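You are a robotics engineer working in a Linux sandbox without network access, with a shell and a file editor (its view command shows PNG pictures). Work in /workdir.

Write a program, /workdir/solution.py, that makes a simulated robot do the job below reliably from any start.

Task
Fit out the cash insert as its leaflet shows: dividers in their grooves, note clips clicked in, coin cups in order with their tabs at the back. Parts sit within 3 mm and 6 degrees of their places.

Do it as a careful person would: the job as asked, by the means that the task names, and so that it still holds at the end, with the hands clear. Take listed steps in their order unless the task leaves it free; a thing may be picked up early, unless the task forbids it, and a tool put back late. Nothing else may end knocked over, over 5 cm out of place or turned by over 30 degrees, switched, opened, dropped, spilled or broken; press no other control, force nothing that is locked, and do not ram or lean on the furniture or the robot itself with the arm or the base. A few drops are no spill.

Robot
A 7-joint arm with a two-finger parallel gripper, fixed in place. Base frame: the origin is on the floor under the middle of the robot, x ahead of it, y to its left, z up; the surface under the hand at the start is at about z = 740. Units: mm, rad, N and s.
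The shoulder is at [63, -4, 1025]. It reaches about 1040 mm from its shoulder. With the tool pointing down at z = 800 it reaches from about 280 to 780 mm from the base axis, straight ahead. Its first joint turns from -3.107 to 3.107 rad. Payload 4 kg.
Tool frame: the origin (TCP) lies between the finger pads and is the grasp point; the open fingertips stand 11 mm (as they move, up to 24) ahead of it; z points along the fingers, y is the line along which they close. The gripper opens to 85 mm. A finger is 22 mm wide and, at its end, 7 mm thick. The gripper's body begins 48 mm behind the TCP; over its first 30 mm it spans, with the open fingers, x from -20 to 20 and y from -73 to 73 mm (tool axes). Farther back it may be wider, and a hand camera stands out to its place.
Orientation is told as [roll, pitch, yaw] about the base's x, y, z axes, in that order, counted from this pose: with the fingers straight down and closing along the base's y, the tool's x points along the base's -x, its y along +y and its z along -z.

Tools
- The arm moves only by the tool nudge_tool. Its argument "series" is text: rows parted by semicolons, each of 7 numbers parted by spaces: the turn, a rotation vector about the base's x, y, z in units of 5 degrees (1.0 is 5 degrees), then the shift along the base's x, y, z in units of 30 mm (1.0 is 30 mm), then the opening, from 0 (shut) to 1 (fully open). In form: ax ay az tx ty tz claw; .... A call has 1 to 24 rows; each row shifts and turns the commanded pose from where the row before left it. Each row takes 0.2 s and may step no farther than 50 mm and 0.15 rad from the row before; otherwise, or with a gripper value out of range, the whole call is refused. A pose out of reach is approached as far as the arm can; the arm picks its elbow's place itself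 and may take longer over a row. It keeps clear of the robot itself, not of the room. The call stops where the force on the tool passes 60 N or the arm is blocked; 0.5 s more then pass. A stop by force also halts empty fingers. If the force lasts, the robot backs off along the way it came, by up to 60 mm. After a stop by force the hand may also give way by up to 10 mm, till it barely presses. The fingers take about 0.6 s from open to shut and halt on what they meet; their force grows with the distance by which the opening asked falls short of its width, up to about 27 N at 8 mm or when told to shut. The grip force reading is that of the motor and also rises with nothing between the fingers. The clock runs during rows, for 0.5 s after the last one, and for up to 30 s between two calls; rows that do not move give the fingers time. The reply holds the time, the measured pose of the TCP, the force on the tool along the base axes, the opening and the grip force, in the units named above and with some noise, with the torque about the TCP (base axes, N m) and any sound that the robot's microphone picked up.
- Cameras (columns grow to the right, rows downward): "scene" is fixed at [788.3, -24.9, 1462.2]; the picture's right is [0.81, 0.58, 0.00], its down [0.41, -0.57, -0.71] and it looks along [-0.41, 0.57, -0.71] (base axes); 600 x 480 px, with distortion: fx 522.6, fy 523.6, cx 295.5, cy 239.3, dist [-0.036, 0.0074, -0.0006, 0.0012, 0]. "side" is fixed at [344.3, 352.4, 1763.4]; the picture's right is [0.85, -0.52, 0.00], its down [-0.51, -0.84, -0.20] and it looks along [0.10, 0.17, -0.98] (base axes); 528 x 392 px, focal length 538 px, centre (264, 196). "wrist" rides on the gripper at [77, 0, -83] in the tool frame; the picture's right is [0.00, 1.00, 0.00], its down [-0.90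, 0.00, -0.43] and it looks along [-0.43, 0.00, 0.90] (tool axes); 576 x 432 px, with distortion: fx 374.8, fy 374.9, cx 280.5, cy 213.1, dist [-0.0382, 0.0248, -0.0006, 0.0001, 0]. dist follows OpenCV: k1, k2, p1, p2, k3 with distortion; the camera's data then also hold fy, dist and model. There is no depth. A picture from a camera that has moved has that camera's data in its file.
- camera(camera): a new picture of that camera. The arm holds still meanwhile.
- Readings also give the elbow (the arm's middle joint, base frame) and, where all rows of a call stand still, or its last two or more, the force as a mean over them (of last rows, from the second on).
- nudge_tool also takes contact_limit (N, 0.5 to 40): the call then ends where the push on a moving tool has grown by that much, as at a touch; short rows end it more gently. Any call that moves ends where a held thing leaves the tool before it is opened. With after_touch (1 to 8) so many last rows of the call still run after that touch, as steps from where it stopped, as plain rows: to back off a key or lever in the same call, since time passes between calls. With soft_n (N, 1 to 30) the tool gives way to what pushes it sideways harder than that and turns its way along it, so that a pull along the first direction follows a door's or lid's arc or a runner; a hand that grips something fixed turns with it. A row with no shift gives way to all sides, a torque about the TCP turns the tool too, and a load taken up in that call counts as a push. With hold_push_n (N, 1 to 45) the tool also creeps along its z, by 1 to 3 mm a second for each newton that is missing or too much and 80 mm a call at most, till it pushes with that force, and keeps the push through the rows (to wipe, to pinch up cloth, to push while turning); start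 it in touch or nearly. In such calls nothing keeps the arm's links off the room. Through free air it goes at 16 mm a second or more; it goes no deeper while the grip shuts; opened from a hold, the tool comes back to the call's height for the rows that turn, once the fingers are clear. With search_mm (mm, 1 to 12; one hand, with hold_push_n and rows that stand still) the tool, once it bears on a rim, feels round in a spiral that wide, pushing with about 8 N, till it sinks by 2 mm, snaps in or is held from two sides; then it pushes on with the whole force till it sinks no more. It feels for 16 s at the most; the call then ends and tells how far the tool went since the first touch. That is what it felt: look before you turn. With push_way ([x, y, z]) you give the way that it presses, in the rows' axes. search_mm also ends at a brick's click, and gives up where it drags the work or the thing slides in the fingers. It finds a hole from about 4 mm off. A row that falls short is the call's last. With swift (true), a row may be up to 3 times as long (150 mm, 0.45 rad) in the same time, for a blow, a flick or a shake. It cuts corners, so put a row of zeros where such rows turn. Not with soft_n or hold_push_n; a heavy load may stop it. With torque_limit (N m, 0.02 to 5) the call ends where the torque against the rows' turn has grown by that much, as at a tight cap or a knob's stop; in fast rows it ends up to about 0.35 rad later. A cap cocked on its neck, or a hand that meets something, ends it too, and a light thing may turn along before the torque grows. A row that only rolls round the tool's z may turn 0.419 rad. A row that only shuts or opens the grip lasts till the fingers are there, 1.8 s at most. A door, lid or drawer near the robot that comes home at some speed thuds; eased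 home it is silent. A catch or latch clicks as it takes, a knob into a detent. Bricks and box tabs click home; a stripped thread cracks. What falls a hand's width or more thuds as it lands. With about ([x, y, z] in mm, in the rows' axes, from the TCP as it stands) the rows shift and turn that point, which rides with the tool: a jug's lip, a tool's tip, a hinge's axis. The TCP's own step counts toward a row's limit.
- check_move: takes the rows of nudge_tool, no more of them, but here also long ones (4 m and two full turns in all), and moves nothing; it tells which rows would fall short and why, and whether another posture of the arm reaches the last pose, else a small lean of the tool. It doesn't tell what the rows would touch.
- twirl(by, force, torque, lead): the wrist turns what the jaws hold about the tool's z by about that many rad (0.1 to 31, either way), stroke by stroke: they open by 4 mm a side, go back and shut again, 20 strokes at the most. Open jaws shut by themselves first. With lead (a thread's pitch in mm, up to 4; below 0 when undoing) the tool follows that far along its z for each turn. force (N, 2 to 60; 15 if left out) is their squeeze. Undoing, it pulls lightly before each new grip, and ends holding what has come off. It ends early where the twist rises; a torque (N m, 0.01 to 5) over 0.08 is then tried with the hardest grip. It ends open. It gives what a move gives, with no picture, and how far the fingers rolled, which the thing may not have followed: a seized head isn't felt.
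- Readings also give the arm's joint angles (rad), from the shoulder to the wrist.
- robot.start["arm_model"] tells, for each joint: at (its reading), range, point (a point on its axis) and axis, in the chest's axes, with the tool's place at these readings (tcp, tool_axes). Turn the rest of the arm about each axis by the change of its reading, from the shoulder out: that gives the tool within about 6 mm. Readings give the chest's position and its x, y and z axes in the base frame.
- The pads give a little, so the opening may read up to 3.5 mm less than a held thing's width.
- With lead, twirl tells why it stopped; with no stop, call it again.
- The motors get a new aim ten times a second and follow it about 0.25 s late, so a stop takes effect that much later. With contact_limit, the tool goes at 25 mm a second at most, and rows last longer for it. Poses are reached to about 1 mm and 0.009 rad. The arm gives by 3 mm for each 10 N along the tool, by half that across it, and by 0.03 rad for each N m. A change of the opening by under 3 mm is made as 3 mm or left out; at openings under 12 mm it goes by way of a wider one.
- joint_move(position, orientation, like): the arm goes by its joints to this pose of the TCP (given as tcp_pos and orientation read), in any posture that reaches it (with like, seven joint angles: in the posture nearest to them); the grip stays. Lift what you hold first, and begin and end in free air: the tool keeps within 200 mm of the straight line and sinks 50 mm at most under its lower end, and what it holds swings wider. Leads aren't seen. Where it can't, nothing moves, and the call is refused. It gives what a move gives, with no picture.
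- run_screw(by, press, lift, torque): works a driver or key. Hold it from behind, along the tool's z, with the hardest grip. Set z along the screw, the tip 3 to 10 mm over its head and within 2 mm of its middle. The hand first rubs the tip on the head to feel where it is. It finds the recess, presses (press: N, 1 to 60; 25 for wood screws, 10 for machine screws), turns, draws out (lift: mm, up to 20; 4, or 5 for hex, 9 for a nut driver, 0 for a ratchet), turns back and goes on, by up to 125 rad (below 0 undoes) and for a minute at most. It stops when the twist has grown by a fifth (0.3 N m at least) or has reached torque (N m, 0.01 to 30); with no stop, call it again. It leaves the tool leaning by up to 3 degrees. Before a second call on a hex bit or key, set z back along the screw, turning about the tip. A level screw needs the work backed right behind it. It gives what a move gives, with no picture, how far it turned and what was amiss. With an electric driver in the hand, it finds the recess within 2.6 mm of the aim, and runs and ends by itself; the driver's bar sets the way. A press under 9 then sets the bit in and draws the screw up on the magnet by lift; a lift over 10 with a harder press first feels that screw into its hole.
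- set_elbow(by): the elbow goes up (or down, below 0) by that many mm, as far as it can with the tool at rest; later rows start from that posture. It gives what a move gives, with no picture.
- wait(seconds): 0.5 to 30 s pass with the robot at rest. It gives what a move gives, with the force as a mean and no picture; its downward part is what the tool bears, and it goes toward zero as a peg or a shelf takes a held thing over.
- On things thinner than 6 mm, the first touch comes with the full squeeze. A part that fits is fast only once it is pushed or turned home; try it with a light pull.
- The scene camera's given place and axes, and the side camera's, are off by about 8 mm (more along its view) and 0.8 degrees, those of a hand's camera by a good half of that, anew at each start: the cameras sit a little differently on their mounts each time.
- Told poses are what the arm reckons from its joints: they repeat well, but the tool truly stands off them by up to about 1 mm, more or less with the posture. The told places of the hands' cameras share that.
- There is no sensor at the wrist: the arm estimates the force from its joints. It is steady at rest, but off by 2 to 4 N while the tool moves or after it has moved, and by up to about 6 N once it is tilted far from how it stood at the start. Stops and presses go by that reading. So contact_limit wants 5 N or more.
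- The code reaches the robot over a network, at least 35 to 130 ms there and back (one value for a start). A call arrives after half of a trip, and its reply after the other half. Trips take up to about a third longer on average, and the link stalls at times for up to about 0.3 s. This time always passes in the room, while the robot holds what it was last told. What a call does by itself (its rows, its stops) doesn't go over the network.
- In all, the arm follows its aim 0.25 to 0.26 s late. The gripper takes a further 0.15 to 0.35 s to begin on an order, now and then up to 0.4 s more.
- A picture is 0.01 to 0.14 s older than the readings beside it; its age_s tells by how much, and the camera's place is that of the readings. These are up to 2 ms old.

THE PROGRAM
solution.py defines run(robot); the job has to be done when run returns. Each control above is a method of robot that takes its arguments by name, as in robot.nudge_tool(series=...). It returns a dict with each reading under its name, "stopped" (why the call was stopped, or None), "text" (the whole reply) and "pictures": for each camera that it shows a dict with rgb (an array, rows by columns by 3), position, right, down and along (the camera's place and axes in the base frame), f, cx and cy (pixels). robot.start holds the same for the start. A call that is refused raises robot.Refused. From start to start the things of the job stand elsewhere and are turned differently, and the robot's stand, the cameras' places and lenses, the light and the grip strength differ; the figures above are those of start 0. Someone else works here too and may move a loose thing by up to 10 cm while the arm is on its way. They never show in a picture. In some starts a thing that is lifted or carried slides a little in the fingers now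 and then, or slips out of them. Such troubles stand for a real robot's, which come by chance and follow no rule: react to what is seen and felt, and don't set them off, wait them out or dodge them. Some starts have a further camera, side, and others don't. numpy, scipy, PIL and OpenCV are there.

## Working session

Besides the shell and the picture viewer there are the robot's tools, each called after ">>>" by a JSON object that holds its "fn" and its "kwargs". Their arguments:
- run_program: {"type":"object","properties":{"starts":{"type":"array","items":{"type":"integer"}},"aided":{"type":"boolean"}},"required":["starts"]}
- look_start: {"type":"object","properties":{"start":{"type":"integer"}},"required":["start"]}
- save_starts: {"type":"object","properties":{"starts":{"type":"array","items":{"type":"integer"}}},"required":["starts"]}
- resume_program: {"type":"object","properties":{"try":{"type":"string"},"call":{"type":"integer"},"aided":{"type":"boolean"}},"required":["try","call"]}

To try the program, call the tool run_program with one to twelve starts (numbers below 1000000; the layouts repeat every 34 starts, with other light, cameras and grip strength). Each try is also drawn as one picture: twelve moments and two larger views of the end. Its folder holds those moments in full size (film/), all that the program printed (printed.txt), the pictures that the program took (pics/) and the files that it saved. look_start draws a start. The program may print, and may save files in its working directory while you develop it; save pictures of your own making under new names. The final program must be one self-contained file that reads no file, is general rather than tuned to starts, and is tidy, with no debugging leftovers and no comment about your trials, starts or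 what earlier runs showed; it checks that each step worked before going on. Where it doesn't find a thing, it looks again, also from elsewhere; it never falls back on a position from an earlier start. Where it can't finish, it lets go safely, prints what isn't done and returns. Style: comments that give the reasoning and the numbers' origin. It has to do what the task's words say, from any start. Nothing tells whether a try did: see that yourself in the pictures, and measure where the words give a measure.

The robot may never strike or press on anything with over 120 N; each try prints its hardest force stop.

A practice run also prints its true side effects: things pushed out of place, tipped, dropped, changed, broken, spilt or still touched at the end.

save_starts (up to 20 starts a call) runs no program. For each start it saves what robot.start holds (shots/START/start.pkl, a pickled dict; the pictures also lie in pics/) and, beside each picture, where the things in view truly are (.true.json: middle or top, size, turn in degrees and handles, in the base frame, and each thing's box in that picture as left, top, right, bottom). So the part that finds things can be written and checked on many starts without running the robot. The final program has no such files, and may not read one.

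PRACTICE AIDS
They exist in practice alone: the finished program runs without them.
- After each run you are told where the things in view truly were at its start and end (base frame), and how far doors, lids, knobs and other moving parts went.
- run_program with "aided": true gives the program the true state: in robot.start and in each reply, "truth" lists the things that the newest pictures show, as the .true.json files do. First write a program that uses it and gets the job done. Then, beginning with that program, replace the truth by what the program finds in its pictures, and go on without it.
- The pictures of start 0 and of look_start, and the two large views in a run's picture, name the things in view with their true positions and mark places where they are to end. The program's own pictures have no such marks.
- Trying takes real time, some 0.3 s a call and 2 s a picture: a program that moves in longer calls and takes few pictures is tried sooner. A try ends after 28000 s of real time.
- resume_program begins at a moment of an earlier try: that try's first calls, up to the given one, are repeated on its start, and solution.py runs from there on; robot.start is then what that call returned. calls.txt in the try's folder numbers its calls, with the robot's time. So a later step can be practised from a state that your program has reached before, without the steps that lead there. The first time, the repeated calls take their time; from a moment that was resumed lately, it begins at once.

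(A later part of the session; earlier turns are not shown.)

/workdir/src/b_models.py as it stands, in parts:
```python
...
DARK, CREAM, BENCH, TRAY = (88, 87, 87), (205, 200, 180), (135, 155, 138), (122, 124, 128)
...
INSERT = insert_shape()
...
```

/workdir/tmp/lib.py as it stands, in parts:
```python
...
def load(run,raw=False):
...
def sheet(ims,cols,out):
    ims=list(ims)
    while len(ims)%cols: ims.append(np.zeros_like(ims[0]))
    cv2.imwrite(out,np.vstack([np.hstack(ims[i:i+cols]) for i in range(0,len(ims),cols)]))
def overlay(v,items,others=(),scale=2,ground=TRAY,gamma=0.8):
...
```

```bash
cd /workdir && for s in 0 1 2 3 5 6 7 8 9 10; do echo "-- $s: $(grep -E '^==|lift|carry' runs/010_start$s/log.txt | awk '/^==/{p=$2;next}{print p": "$0}' | sed -E 's/ +/ /g; s/ [0-9.]+ \[[^]]*\] w/ w/; s/ at \[[^]]*\]//; s/MOVED.*//' | cut -c1-80 | tr '\n' ';')"; done; sed -n 40,80p dev/stat.py
```

```text
-- 0: clip: carry4 w 23.9 26.3 INHAND [ 0.4 -0.1 0.2] tilt 0;clip: carry4 w 23.9 26.9 INHAND [-0. -0.2 0.6] tilt 0;cup: lift2 w 34.0 26.2 INHAND [-0.4 0.8 2.1] tilt 3;
-- 1: divider: lift0 w 2.9 22.9 INHAND [-3.9 -0.8 16.4] tilt 0;divider: carry3 w 2.9 22.9 INHAND [-1.2 -0. 6.3] tilt 1;clip: carry3 w 24.0 27.7 INHAND [0.4 0.2 4.5] tilt 5;clip: carry4 w 24.0 28.2 INHAND [0.1 0.5 0.3] tilt 0;clip: carry4 w 24.0 28.1 INHAND [ 0.4 -0. -0.8] tilt 0;clip: carry4 w 24.0 28.1 INHAND [-0. 0.8 -0.2] tilt 0;wall: lift0 w 0.0 22.2 INHAND [-4.1 -0.2 16.1] tilt 0;wall: lift1 w 0.0 22.4 INHAND [-3.8 0.4 17.1] tilt 0;wall: lift2 w 0.0 22.4 INHAND [-3.9 0.3 16.6] tilt 0;wall: lift3 w 0.0 21.9 INHAND [-4.1 -0. 16. ] tilt 0;wall: lift4 w 0.0 23.1 INHAND [-4. -0.8 16.4] tilt 0;wall: lift0 w 0.0 22.6 INHAND [-3.8 -0.3 16. ] tilt 0;wall: lift1 w 0.0 22.9 INHAND [-3.8 -0.4 16.7] tilt 0;wall: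 lift2 w 0.0 22.5 INHAND [-3.7 0.2 16.3] tilt 0;wall: lift3 w 0.0 22.4 INHAND [-4.3 -0.7 17. ] tilt 0;wall: lift4 w 0.0 22.9 INHAND [-4.2 -0.1 16.8] tilt 0;cup: lift0 w 3.1 22.9 ;cup: lift1 w 3.1 23.0 ;cup: lift2 w 3.1 22.7 ;cup: lift3 w 3.1 22.6 ;cup: lift4 w 2.9 23.2 ;cup: carry1 w 2.9 23.1 ;cup: carry2 w 2.9 22.9 ;cup: carry3 w 2.9 23.4 ;cup: carry4 w 2.9 23.0 ;
-- 2: divider: lift0 w 0.0 32.4 INHAND [-1.5 -1.5 17.1] tilt 0;divider: lift1 w 0.0 31.9 INHAND [-1. -0.8 16.9] tilt 0;divider: lift2 w 0.0 32.2 INHAND [-1.1 -1.4 15.9] tilt 0;divider: lift3 w 0.0 31.5 INHAND [-1. -0.5 17.3] tilt 0;divider: lift4 w 0.0 32.5 INHAND [-0.9 -1.7 17.2] tilt 0;divider: lift0 w 0.0 32.2 INHAND [-1.2 -1.1 16.9] tilt 0;divider: lift1 w 0.0 32.2 INHAND [-0.9 -0.5 16.6] tilt 0;divider: lift2 w 0.0 32.4 INHAND [-1.6 -1. 16.9] tilt 0;divider: lift3 w 0.0 31.7 INHAND [-0.7 -1.7 16.4] tilt 0;divider: lift4 w 0.0 31.8 INHAND [-0.7 -0.1 16.8] tilt 0;divider: lift0 w 0.0 32.2 INHAND [-1.7 -0.9 17.4] tilt 0;divider: lift1 w 0.0 32.6 INHAND [-0.3 -0.8 16.9] tilt 0;divider: lift2 w 0.0 32.3 INHAND [-1.6 -1.1 16.5] tilt 0;divider: lift3 w 0.0 32.3 INHAND [-0.9 -0.6 16.9] tilt 0;divider: lift4 w 0.0 32.7 INHAND [-1.1 -1.1 17.1] tilt 0;divider: lift0 w 0.0 32.0 INHAND [-0.9 -1.1 17.3] tilt 0;divider: lift1 w 0.0 32.0 INHAND [-0.9 -0.8 16.6] tilt 0;divider: lift2 w 0.0 32.0 INHAND [-1. -0.8 16.4] tilt 0;divider: lift3 w 0.0 32.0 INHAND [-0.2 -1.7 16.9] tilt 0;divider: lift4 w 0.0 31.7 INHAND [-1.6 -0.4 16.5] tilt 0;divider: lift0 w 0.0 32.0 INHAND [-0.8 -1.3 17. ] tilt 0;divider: lift1 w 0.0 32.2 INHAND [-0.2 -0.5 17.2] tilt 0;divider: lift2 w 0.0 31.4 INHAND [-1.8 -0.9 16.8] tilt 0;divider: lift3 w 0.0 31.9 INHAND [-1.4 -1.2 17.2] tilt 0;divider: lift4 w 0.0 32.1 INHAND [-0.3 -1.4 16.1] tilt 0;divider: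 lift0 w 0.0 31.8 INHAND [-1.3 -1.2 17.1] tilt 0;divider: lift1 w 0.0 31.5 INHAND [-0.6 -1. 17.4] tilt 0;divider: lift2 w 0.0 32.7 INHAND [-1.3 -1. 16.4] tilt 0;divider: lift3 w 0.0 32.0 INHAND [-0.8 -0.6 16.6] tilt 0;divider: lift4 w 0.0 31.7 INHAND [-0.6 -1.8 17.5] tilt 0;clip: lift0 w 0.0 31.8 INHAND [-0.8 -1.9 17.1] tilt 3;clip: lift1 w 0.0 32.3 INHAND [-1.4 -1.7 17. ] tilt 3;clip: lift2 w 0.0 31.4 INHAND [-1.7 -2.7 17.2] tilt 3;clip: lift3 w 0.0 32.6 INHAND [-1.1 -1.4 16.2] tilt 3;clip: lift4 w 0.0 32.6 INHAND [-1.2 -1.7 16.6] tilt 3;clip: lift0 w 0.0 32.0 INHAND [-1.2 -1.6 17.5] tilt 3;clip: lift1 w 0.0 32.1 INHAND [-1.5 -2.4 16.6] tilt 3;clip: lift2 w 0.0 32.2 INHAND [-1.4 -1.2 17.1] tilt 3;clip: lift3 w 0.0 31.6 INHAND [-0.8 -1.7 16.4] tilt 3;clip: lift4 w 0.0 32.0 INHAND [-1.3 -2.4 17.6] tilt 3;clip: lift0 w 0.0 32.3 INHAND [-1.3 -2.5 16.9] tilt 3;clip: lift1 w 0.0 32.0 INHAND [-1.2 -1.6 17.4] tilt 3;clip: lift2 w 0.0 31.9 INHAND [-1.3 -1.8 16.8] tilt 3;clip: lift3 w 0.0 31.9 INHAND [-0.7 -1.6 17.1] tilt 3;clip: lift4 w 0.0 32.0 INHAND [-1. -1.9 15.8] tilt 3;clip: lift0 w 0.0 32.2 INHAND [-1.5 -1.8 16.7] tilt 3;clip: lift1 w 0.0 32.3 INHAND [-1.4 -2.2 17.7] tilt 3;clip: lift2 w 0.0 32.2 INHAND [-1.2 -2.2 17.3] tilt 3;clip: lift3 w 0.0 31.9 INHAND [-1.2 -1.8 15.7] tilt 3;clip: lift4 w 0.0 32.1 INHAND [-1. -1.5 17. ] tilt 3;clip: lift0 w 0.0 32.0 INHAND [-0.9 -1.9 17.5] tilt 3;clip: lift1 w 0.0 31.7 INHAND [-1.2 -2. 16.8] tilt 3;clip: lift2 w 0.0 32.2 INHAND [-1.1 -1.6 16.8] tilt 3;clip: lift3 w 0.0 32.2 INHAND [-0.6 -2. 17.1] tilt 3;clip: lift4 w 0.0 32.6 INHAND [-1.1 -1.4 16.1] tilt 3;clip: lift0 w 0.0 31.8 INHAND [-1.2 -1.6 16.8] tilt 3;clip: lift1 w 0.0 32.0 INHAND [-1. -1.7 16.6] tilt 3;clip: lift2 w 0.0 31.3 INHAND [-1.3 -2.5 17.3] tilt 3;clip: lift3 w 0.0 32.0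 INHAND [-0.8 -1.5 17. ] tilt 3;clip: lift4 w 0.0 32.1 INHAND [-1.1 -1.2 16.6] tilt 3;clip: lift0 w 0.0 31.9 INHAND [-0.9 -1.4 17. ] tilt 3;clip: lift1 w 0.0 32.3 INHAND [-1.7 -2.3 17.2] tilt 3;clip: lift2 w 0.0 32.5 INHAND [-1.2 -1.9 17.3] tilt 3;clip: lift3 w 0.0 32.4 INHAND [-0.9 -1.6 16.1] tilt 3;clip: lift4 w 0.0 31.4 INHAND [-1.4 -2.2 17.2] tilt 3;clip: lift0 w 0.0 32.1 INHAND [-1.1 -1.8 17. ] tilt 3;clip: lift1 w 0.0 32.3 INHAND [-0.8 -1.6 17. ] tilt 3;clip: lift2 w 0.0 32.2 INHAND [-1.2 -1.9 16.6] tilt 3;clip: lift3 w 0.0 32.0 INHAND [-1.2 -1.9 16.6] tilt 3;clip: lift4 w 0.0 32.5 INHAND [-1.8 -2.5 17.1] tilt 3;wall: lift0 w 0.0 32.3 INHAND [-0.9 -1. 17. ] tilt 0;wall: lift1 w 0.0 31.5 INHAND [-1.1 -2.1 17.6] tilt 0;wall: lift2 w 0.0 32.4 INHAND [-1. -1.2 15.8] tilt 0;wall: lift3 w 0.0 32.5 INHAND [-0.6 -2. 17.4] tilt 0;wall: lift4 w 0.0 32.2 INHAND [-1.1 -1.5 16.3] tilt 0;wall: lift0 w 0.0 32.4 INHAND [-1.1 -1.5 16.7] tilt 0;wall: lift1 w 0.0 31.9 INHAND [-1.2 -1.3 17.2] tilt 0;wall: lift2 w 0.0 32.0 INHAND [-1.3 -1.5 17. ] tilt 0;wall: lift3 w 0.0 32.5 INHAND [-1.2 -1.6 17.3] tilt 0;wall: lift4 w 0.0 31.8 INHAND [-0.8 -1.5 16.4] tilt 0;wall: lift0 w 0.0 32.5 INHAND [-1.1 -1.4 17. ] tilt 0;wall: lift1 w 0.0 31.9 INHAND [-1.5 -1.2 17.7] tilt 0;wall: lift2 w 0.0 32.0 INHAND [-0.8 -1.3 16. ] tilt 0;wall: lift3 w 0.0 32.0 INHAND [-1.1 -1.6 16.9] tilt 0;wall: lift4 w 0.0 32.5 INHAND [-0.9 -0.9 16.9] tilt 0;wall: lift0 w 0.0 32.4 INHAND [-1.8 -0.6 17. ] tilt 0;wall: lift1 w 0.0 31.8 INHAND [-1.6 -1.3 17.6] tilt 0;wall: lift2 w 0.0 32.0 INHAND [-0.4 -1.5 16.3] tilt 0;wall: lift3 w 0.0 32.1 INHAND [-1.4 -2.4 17.3] tilt 0;wall: lift4 w 0.0 31.8 INHAND [-0.8 -0.8 16.1] tilt 0;wall: lift0 w 0.0 32.2 INHAND [-0.5 -1.1 15.9] tilt 0;wall: lift1 w 0.0 31.8 INHAND [-1. -2.6 18.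 ] tilt 0;wall: lift2 w 0.0 32.3 INHAND [-1.3 -0.3 16.2] tilt 0;wall: lift3 w 0.0 32.0 INHAND [-0.8 -2.1 17.1] tilt 0;wall: lift4 w 0.0 32.2 INHAND [-1.1 -1.1 17.1] tilt 0;wall: lift0 w 0.0 32.2 INHAND [-1.6 -1.2 16.8] tilt 0;wall: lift1 w 0.0 31.9 INHAND [-1. -1.7 17.3] tilt 0;wall: lift2 w 0.0 32.3 INHAND [-0.9 -0.7 15.9] tilt 0;wall: lift3 w 0.0 32.2 INHAND [-1.1 -1.8 17.8] tilt 0;wall: lift4 w 0.0 32.0 INHAND [-1.5 -1.5 16.8] tilt 0;wall: lift0 w 0.0 32.2 INHAND [-2. 0.5 16.6] tilt 0;wall: lift1 w 0.0 32.3 INHAND [-0.5 -2.6 16.8] tilt 0;wall: lift3 w 0.0 32.3 INHAND [0.2 1.2 2.5] tilt 0;wall: lift4 w 0.0 32.0 INHAND [-0.4 -1.8 5.5] tilt 0;wall: lift0 w 0.0 32.4 INHAND [-2.2 -1.4 16.5] tilt 0;wall: lift1 w 0.0 31.7 INHAND [-1.1 -2.7 16.9] tilt 0;wall: lift2 w 0.0 32.2 INHAND [-0.2 0.1 8.9] tilt 0;wall: lift4 w 0.0 31.8 INHAND [1.6 0.3 3.6] tilt 0;cup: lift0 w 0.0 28.3 INHAND [-0.7 -2. 16.4] tilt 0;cup: lift1 w 0.0 27.8 INHAND [-2.2 -1.4 17.7] tilt 0;cup: lift2 w 0.0 28.4 INHAND [-2.1 -2.3 16.2] tilt 0;cup: lift3 w 0.0 28.6 INHAND [ 1. -0.2 4.5] tilt 0;cup: lift0 w 0.0 32.1 INHAND [-1.5 -1.7 16.6] tilt 0;cup: lift1 w 0.0 32.1 INHAND [-2. -1.6 17.1] tilt 0;cup: lift2 w 0.0 32.1 INHAND [-1.1 -1.6 15.9] tilt 0;cup: lift3 w 0.0 32.4 INHAND [-0.5 -1.2 12.9] tilt 0;
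-- 3: clip: carry4 w 24.1 26.5 INHAND [0.8 0.1 1.1] tilt 0;clip: carry4 w 24.1 27.1 INHAND [-0.3 -0.3 0.6] tilt 0;clip: carry4 w 24.1 26.1 INHAND [ 0.5 0.1 -0. ] tilt 0;clip: carry4 w 24.1 27.2 INHAND [0. 1. 0.3] tilt 0;
-- 5: clip: carry4 w 23.9 22.9 INHAND [-0.4 0.1 -0.1] tilt 0;clip: carry4 w 23.9 22.5 INHAND [ 0.5 -0.6 -0.3] tilt 0;wall: carry4 w 2.7 18.1 INHAND [-1.1 0.6 7.1] tilt 3;
-- 6: divider: lift1 w 2.8 29.2 INHAND [-6.8 0.3 33. ] tilt 0;divider: carry3 w 2.8 28.8 INHAND [0.3 0.5 3.4] tilt 1;clip: carry4 w 24.0 33.7 INHAND [ 0.1 -0.6 -0.5] tilt 0;clip: carry3 w 24.0 34.0 INHAND [0.5 0.2 4.4] tilt 5;wall: lift1 w 2.8 29.0 INHAND [ 0.1 -0.2 3.9] tilt 3;cup: carry4 w 34.0 34.0 INHAND [0.7 0.5 3.2] tilt 5;
-- 7: clip: carry4 w 24.0 39.5 INHAND [ 1.2 -0.4 4.6] tilt 5;clip: carry1 w 24.0 39.8 INHAND [0.4 1. 3.1] tilt 3;clip: carry4 w 24.0 40.0 INHAND [0. 0.1 0.5] tilt 0;wall: carry4 w 2.7 34.4 INHAND [-0.4 0.6 3.7] tilt 2;
-- 8: clip: carry4 w 24.0 42.9 INHAND [ 0.5 -0.2 0.3] tilt 0;clip: carry4 w 24.0 42.7 INHAND [ 0.5 0.1 -0.6] tilt 0;
-- 9: clip: carry4 w 23.9 34.9 INHAND [-0.1 -0.2 -0.1] tilt 0;clip: carry4 w 23.9 34.5 INHAND [-0.1 -0. -0.3] tilt 0;clip: carry4 w 23.9 34.4 INHAND [ 0.6 -0.1 -0.1] tilt 0;wall: carry4 w 2.7 30.0 INHAND [-1.3 0.1 4.5] tilt 2;
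-- 10: divider: carry2 w 2.7 21.2 INHAND [-1.2 0.6 5.8] tilt 1;divider: carry3 w 0.0 20.9 INHAND [-33.5 -11.2 63.2] tilt 27;divider: carry4 w 0.0 21.0 stopped in row 1: the held thing left the tool; th IN;clip: carry4 w 24.0 25.9 INHAND [ 0.5 -0.2 0.7] tilt 0;clip: carry4 w 24.0 25.8 INHAND [ 0.8 -0.3 -0.2] tilt 0;cup: lift0 w 0.0 18.6 INHAND [-4.1 -0.2 16.7] tilt 0;cup: lift1 w 0.0 18.7 INHAND [-3. -0.4 17. ] tilt 0;cup: lift2 w 0.0 18.7 INHAND [-3.9 -0.1 15.9] tilt 0;cup: lift3 w 0.0 19.0 INHAND [-3.1 -0.2 15.8] tilt 0;cup: lift4 w 0.0 18.8 INHAND [-3.7 -0.4 17. ] tilt 0;
                    msg+=' INHAND %s tilt %d at %s'%(rel-s.rel,b['tilt'],b['centre']); s.rel=rel; s.tl=b['tilt']
            elif np.linalg.norm(np.subtract(a['centre'],b['centre']))>2.5: msg+=' MOVED %s %s %s -> %s %s tilt %s'%(a['name'],a['centre'],a['yaw'],b['centre'],b['yaw'],b['tilt'])
        s.prev=tr
        if msg or s.last['stopped'] and tag!='insert' or 'heard' in s.last or s.watch is not None and s.last['grip_force']<15: print('  ',tag,s.last['clock'],s.last['tcp_pos'],'w',s.last['grip_width'],s.last['grip_force'],(s.last['stopped'] or '')[:50],s.last.get('heard',''),msg)
        return s.last['stopped']
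def grasp_pose(kind,tilt):
    R=hand_R(0,tilt); low=11*np.sin(tilt)
    if kind=='divider': p,w=np.array([0,20*np.tan(tilt),8+low]),3
    if kind=='clip': p,w=np.array([0,6*np.tan(tilt),2+low]),24
    if kind=='cup': p,w=np.array([0,32+6*np.tan(tilt),32+low]),34
    if kind=='wall': p,w=np.array([22.7,12*np.tan(tilt),9+low]),3
    return pose(R,p-R[:,2]*tip(w))
def run(robot):
    a=Arm(robot); TR=job(robot.start)
    tp=lambda i,z:pose(Rz(np.radians(job(a.last)[i]['yaw'])),(*job(a.last)[i]['centre'][:2],z))
    ids=lambda n:[i for i,t in enumerate(TR) if n in t['name']]
    print([len(ids(n)) for n in ('spare','divider','clip','cup')])
    todo=[('divider',i,pose(t=(66.5*k,31.4,6)),20) for i,k in zip(ids('divider'),(-1,0,1))]
    todo+=[('clip',i,pose(t=(66.55*k,113.2,40)),30) for i,k in zip(ids('clip'),(-1.5,-.5,.5,1.5))]
    todo+=[('wall' if k<2 else 'cup',i,pose(t=(53.2*k,-81.4,6)),16 if k<2 else 42) for i,k in zip(ids('cup'),range(-2,3))]
    for kind,i,slot,opening in todo:
      for attempt in range(2):
        part=lambda: tp(i,740)@pose(rotvec([0.05,0,0]),(0,35,38.3)) if kind=='clip' else tp(i,744)
        if job(a.last)[i]['tilt']>10: print('   tilted',job(a.last)[i]); break
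        I=tp(ids('spare')[0],740); T=part()
        for tilt in np.arange(0.2,0.9,0.05):
            G=grasp_pose(kind,tilt)
            if max(a.reach(up(T@G,85)),a.reach(up(I@slot@G,85)))<712: break
        print('==',kind,round(tilt,2),a.last['clock'])
        a.go(up(a.aim,max(0,880-a.aim[2,3])),up(T@G,100),width=opening,tag='to part')
        T=part(); a.go(up(T@G,60),tag='pre'); T=part()
        a.go(T@G,contact_limit=10,step=10,still=0,tag='down')
        a.go(width=0,tag='grip'); a.watch=i; a.rel=None; a.go(tag='grip2')
        Hh=inv(a.T)@T
        for k in range(5):
            if a.go(up(a.aim,17),step=10,still=0,tag='lift%d'%k): break
        if a.last['grip_width']<1: a.watch=None; continue
        A=a.aim; B=up(I@slot@inv(Hh),85)
        for k in range(1,5):
            rv=Rotation.from_matrix(B[:3,:3]@A[:3,:3].T).as_rotvec()
            if a.go(pose(rotvec(rv*k/4)@A[:3,:3],A[:3,3]+(B[:3,3]-A[:3,3])*k/4),still=0,tag='carry%d'%k): break
```

```bash
cd /workdir && awk '/== note clip 1/{f=1} /== note clip 2/{f=0} f' runs/013_start28/log.txt | grep -v 'pic$' | sed 's/stopped in row.*got/STOP/' | cut -c1-190 | sed -n '12,70p'
```

```text
  in hand [(0.52, ([-0. ,  0.2,  0.6]), 0.8), (0.35, ([-0.1, -0. , -1. ]), 2.1)] TRUE [ 0.4 -0.6 -0.3] tilt 1 z 833.0
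  insert 0.3 [ 0.32 -0.06  0.05]
   #151 t192 [485.6, 682.0, 918.4] F [0.9, 0.4, -1.9] w 24.0 30.9   
   #152 t194 [448.0, 511.9, 1061.9] F [1.2, 1.2, -1.7] w 24.0 30.3   
  insert 0.7 [ 0.01  0.02 -0.03]
   #154 t198 [484.3, 683.7, 887.1] F [0.5, -0.1, -0.8] w 24.0 30.7   
  in hand [(0.56, ([-0. , -0. ,  0.8]), 0.4), (0.33, ([ 0. , -1.4, -8.3]), -3.3)] TRUE [ 1.3 -1.1  0.1] tilt 1 z 853.0
  insert 0.27 [-1.41  1.35  0.18]
   #157 t200 [484.6, 683.1, 937.1] F [0.1, -0.3, -1.0] w 24.0 30.6   
   #158 t202 [446.5, 511.0, 1062.2] F [0.7, 0.4, -1.6] w 24.0 31.2   
  insert 0.71 [0.01 0.03 0.04]
   #160 t206 [485.1, 683.2, 888.4] F [0.8, 0.1, -1.6] w 24.0 30.8   
  in hand [(0.54, ([-0. , -0.3,  1. ]), -0.2), (0.52, ([-0.1, -0.5, -0.6]), 1.1)] TRUE [ 0.5 -0.9  0. ] tilt 1 z 854.0
  insert 0.34 [ 0.93  0.06 -0.05]
   #163 t208 [484.6, 683.4, 938.1] F [1.7, -0.5, -1.2] w 24.0 30.9   
   #164 t210 [447.5, 511.4, 1062.4] F [0.6, -0.5, -0.7] w 24.0 30.5   
  insert 0.71 [0.01 0.03 0.  ]
   #166 t214 [485.6, 683.0, 887.7] F [0.5, 0.1, -0.3] w 24.0 30.7   
  in hand [(0.56, ([ 0. , -0.1,  0.8]), 0.2), (0.34, ([ 0. , -1.4, -8.4]), -3.1)] TRUE [ 1.1 -0.8  0.1] tilt 0 z 853.0
  insert 0.34 [ 1.14 -0.18 -0.02]
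   #169 t215 [485.4, 682.4, 937.5] F [1.1, -0.6, -0.9] w 24.0 30.8   
   #170 t217 [447.1, 512.1, 1062.4] F [1.1, 0.1, -0.8] w 24.0 30.7   
  insert 0.71 [0.   0.04 0.1 ]
   #172 t221 [484.9, 683.1, 888.6] F [0.9, 0.4, -1.9] w 24.0 30.3   
  in hand [(0.54, ([-0. , -0.4,  1.1]), -0.3), (0.53, ([-0. , -0.6, -0.6]), 1.1)] TRUE [ 0.9 -0.8  0. ] tilt 1 z 854.0
  insert 0.35 [ 0.93 -0.27 -0.  ]
   #175 t224 [485.3, 681.1, 824.9] F [1.0, -0.3, -0.3] w 24.0 31.1 {'contact_limit': 10}  
   #176 t225 [485.3, 681.4, 825.6] F [1.0, -0.4, -0.2] w 24.0 30.8   
  in hand [(0.59, ([-0. , -0.1,  0.7]), 0.2), (0.41, ([-0. , -0.3, -1.1]), 1.9)] TRUE [ 1.5 -0.6  0. ] tilt 1 z 791.0
  insert 0.31 [ 0.31  0.85 -0.04]
   #179 t227 [485.4, 681.2, 874.3] F [0.5, 0.1, -0.6] w 24.0 30.8   
   #180 t230 [447.2, 511.0, 1061.8] F [2.2, -0.1, -1.5] w 24.0 30.4   
  insert 0.72 [ 0.01  0.02 -0.  ]
   #182 t234 [485.5, 682.7, 888.7] F [1.6, 0.0, -1.0] w 24.0 30.9   
   #183 t235 [485.5, 682.6, 888.7] F [1.6, -0.1, -1.1] w 28.1 0.0   
   #184 t236 [485.1, 683.0, 918.9] F [0.8, -0.2, -1.7] w 28.1 0.2   
   #185 t237 [484.9, 682.3, 969.3] F [1.6, -0.6, -1.2] w 28.1 0.0   
  PRESS
   #186 t240 [491.3, 688.3, 854.5] F [1.6, -0.2, -0.5] w 0.0 25.2   
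   #187 t241 [491.5, 687.7, 829.7] F [0.8, 0.3, 0.7] w 0.0 24.7 {'contact_limit': 10}  
   #188 t245 [492.3, 688.5, 825.6] F [1.2, 0.0, 1.7] w 0.0 21.3 {'contact_limit': 22} STOP 
   #189 t246 [491.4, 687.5, 883.9] F [0.7, 0.1, -1.2] w 0.0 24.7   
  PRESS
   #190 t248 [490.8, 688.0, 854.1] F [1.3, 0.2, -0.2] w 0.0 25.2   
   #191 t249 [491.4, 688.3, 830.5] F [0.8, 0.6, -0.4] w 0.0 25.5 {'contact_limit': 10}  
   #192 t254 [492.3, 689.0, 824.5] F [1.1, -1.0, 0.3] w 0.0 25.2 {'contact_limit': 30} STOP snap
   #193 t255 [491.6, 688.1, 883.1] F [2.4, 0.7, -0.8] w 0.0 25.2   
   #194 t258 [449.7, 652.8, 909.0] F [1.8, 0.3, 0.1] w 0.0 24.9   
   #196 t261 [461.2, 640.2, 908.4] F [1.1, 0.1, -0.5] w 0.0 24.2   
  insert 0.49 [-0.04  0.37  0.18]
  home? note clip 1 0.71 [ 0.5 -0.4  1.6] [ 0.4 -0.3 -0.5] TRUE [ 0.9  0.1 -1.6] tilt 0 z 774.0
```

```bash
cd /workdir && cat > tmp/h2.py <<'E'
exec(open('tmp/lib.py').read())
V,sv,rec=load(sys.argv[1])
parts={p.name:p for p in [k(n) for k,c in ((Divider,3),(Clip,4),(Cup,5)) for n in range(c)]}
ims=[]
for n in map(int,sys.argv[2:]):
    h=[h for h in sv['hand'] if h['n']==n][0]; I=h['insert']
    oth=[(parts[k].shape,I@parts[k].slot) for k in h['fixed']]+[(parts[h['part']].shape,h['T'])]
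    ims.append(overlay(V[n],[(INSERT,I)],oth,scale=1,ground=BENCH))
sheet(ims,2,'tmp/a.png')
E
python3 tmp/h2.py 013_start28 155 177
```

```text
(no output)
```

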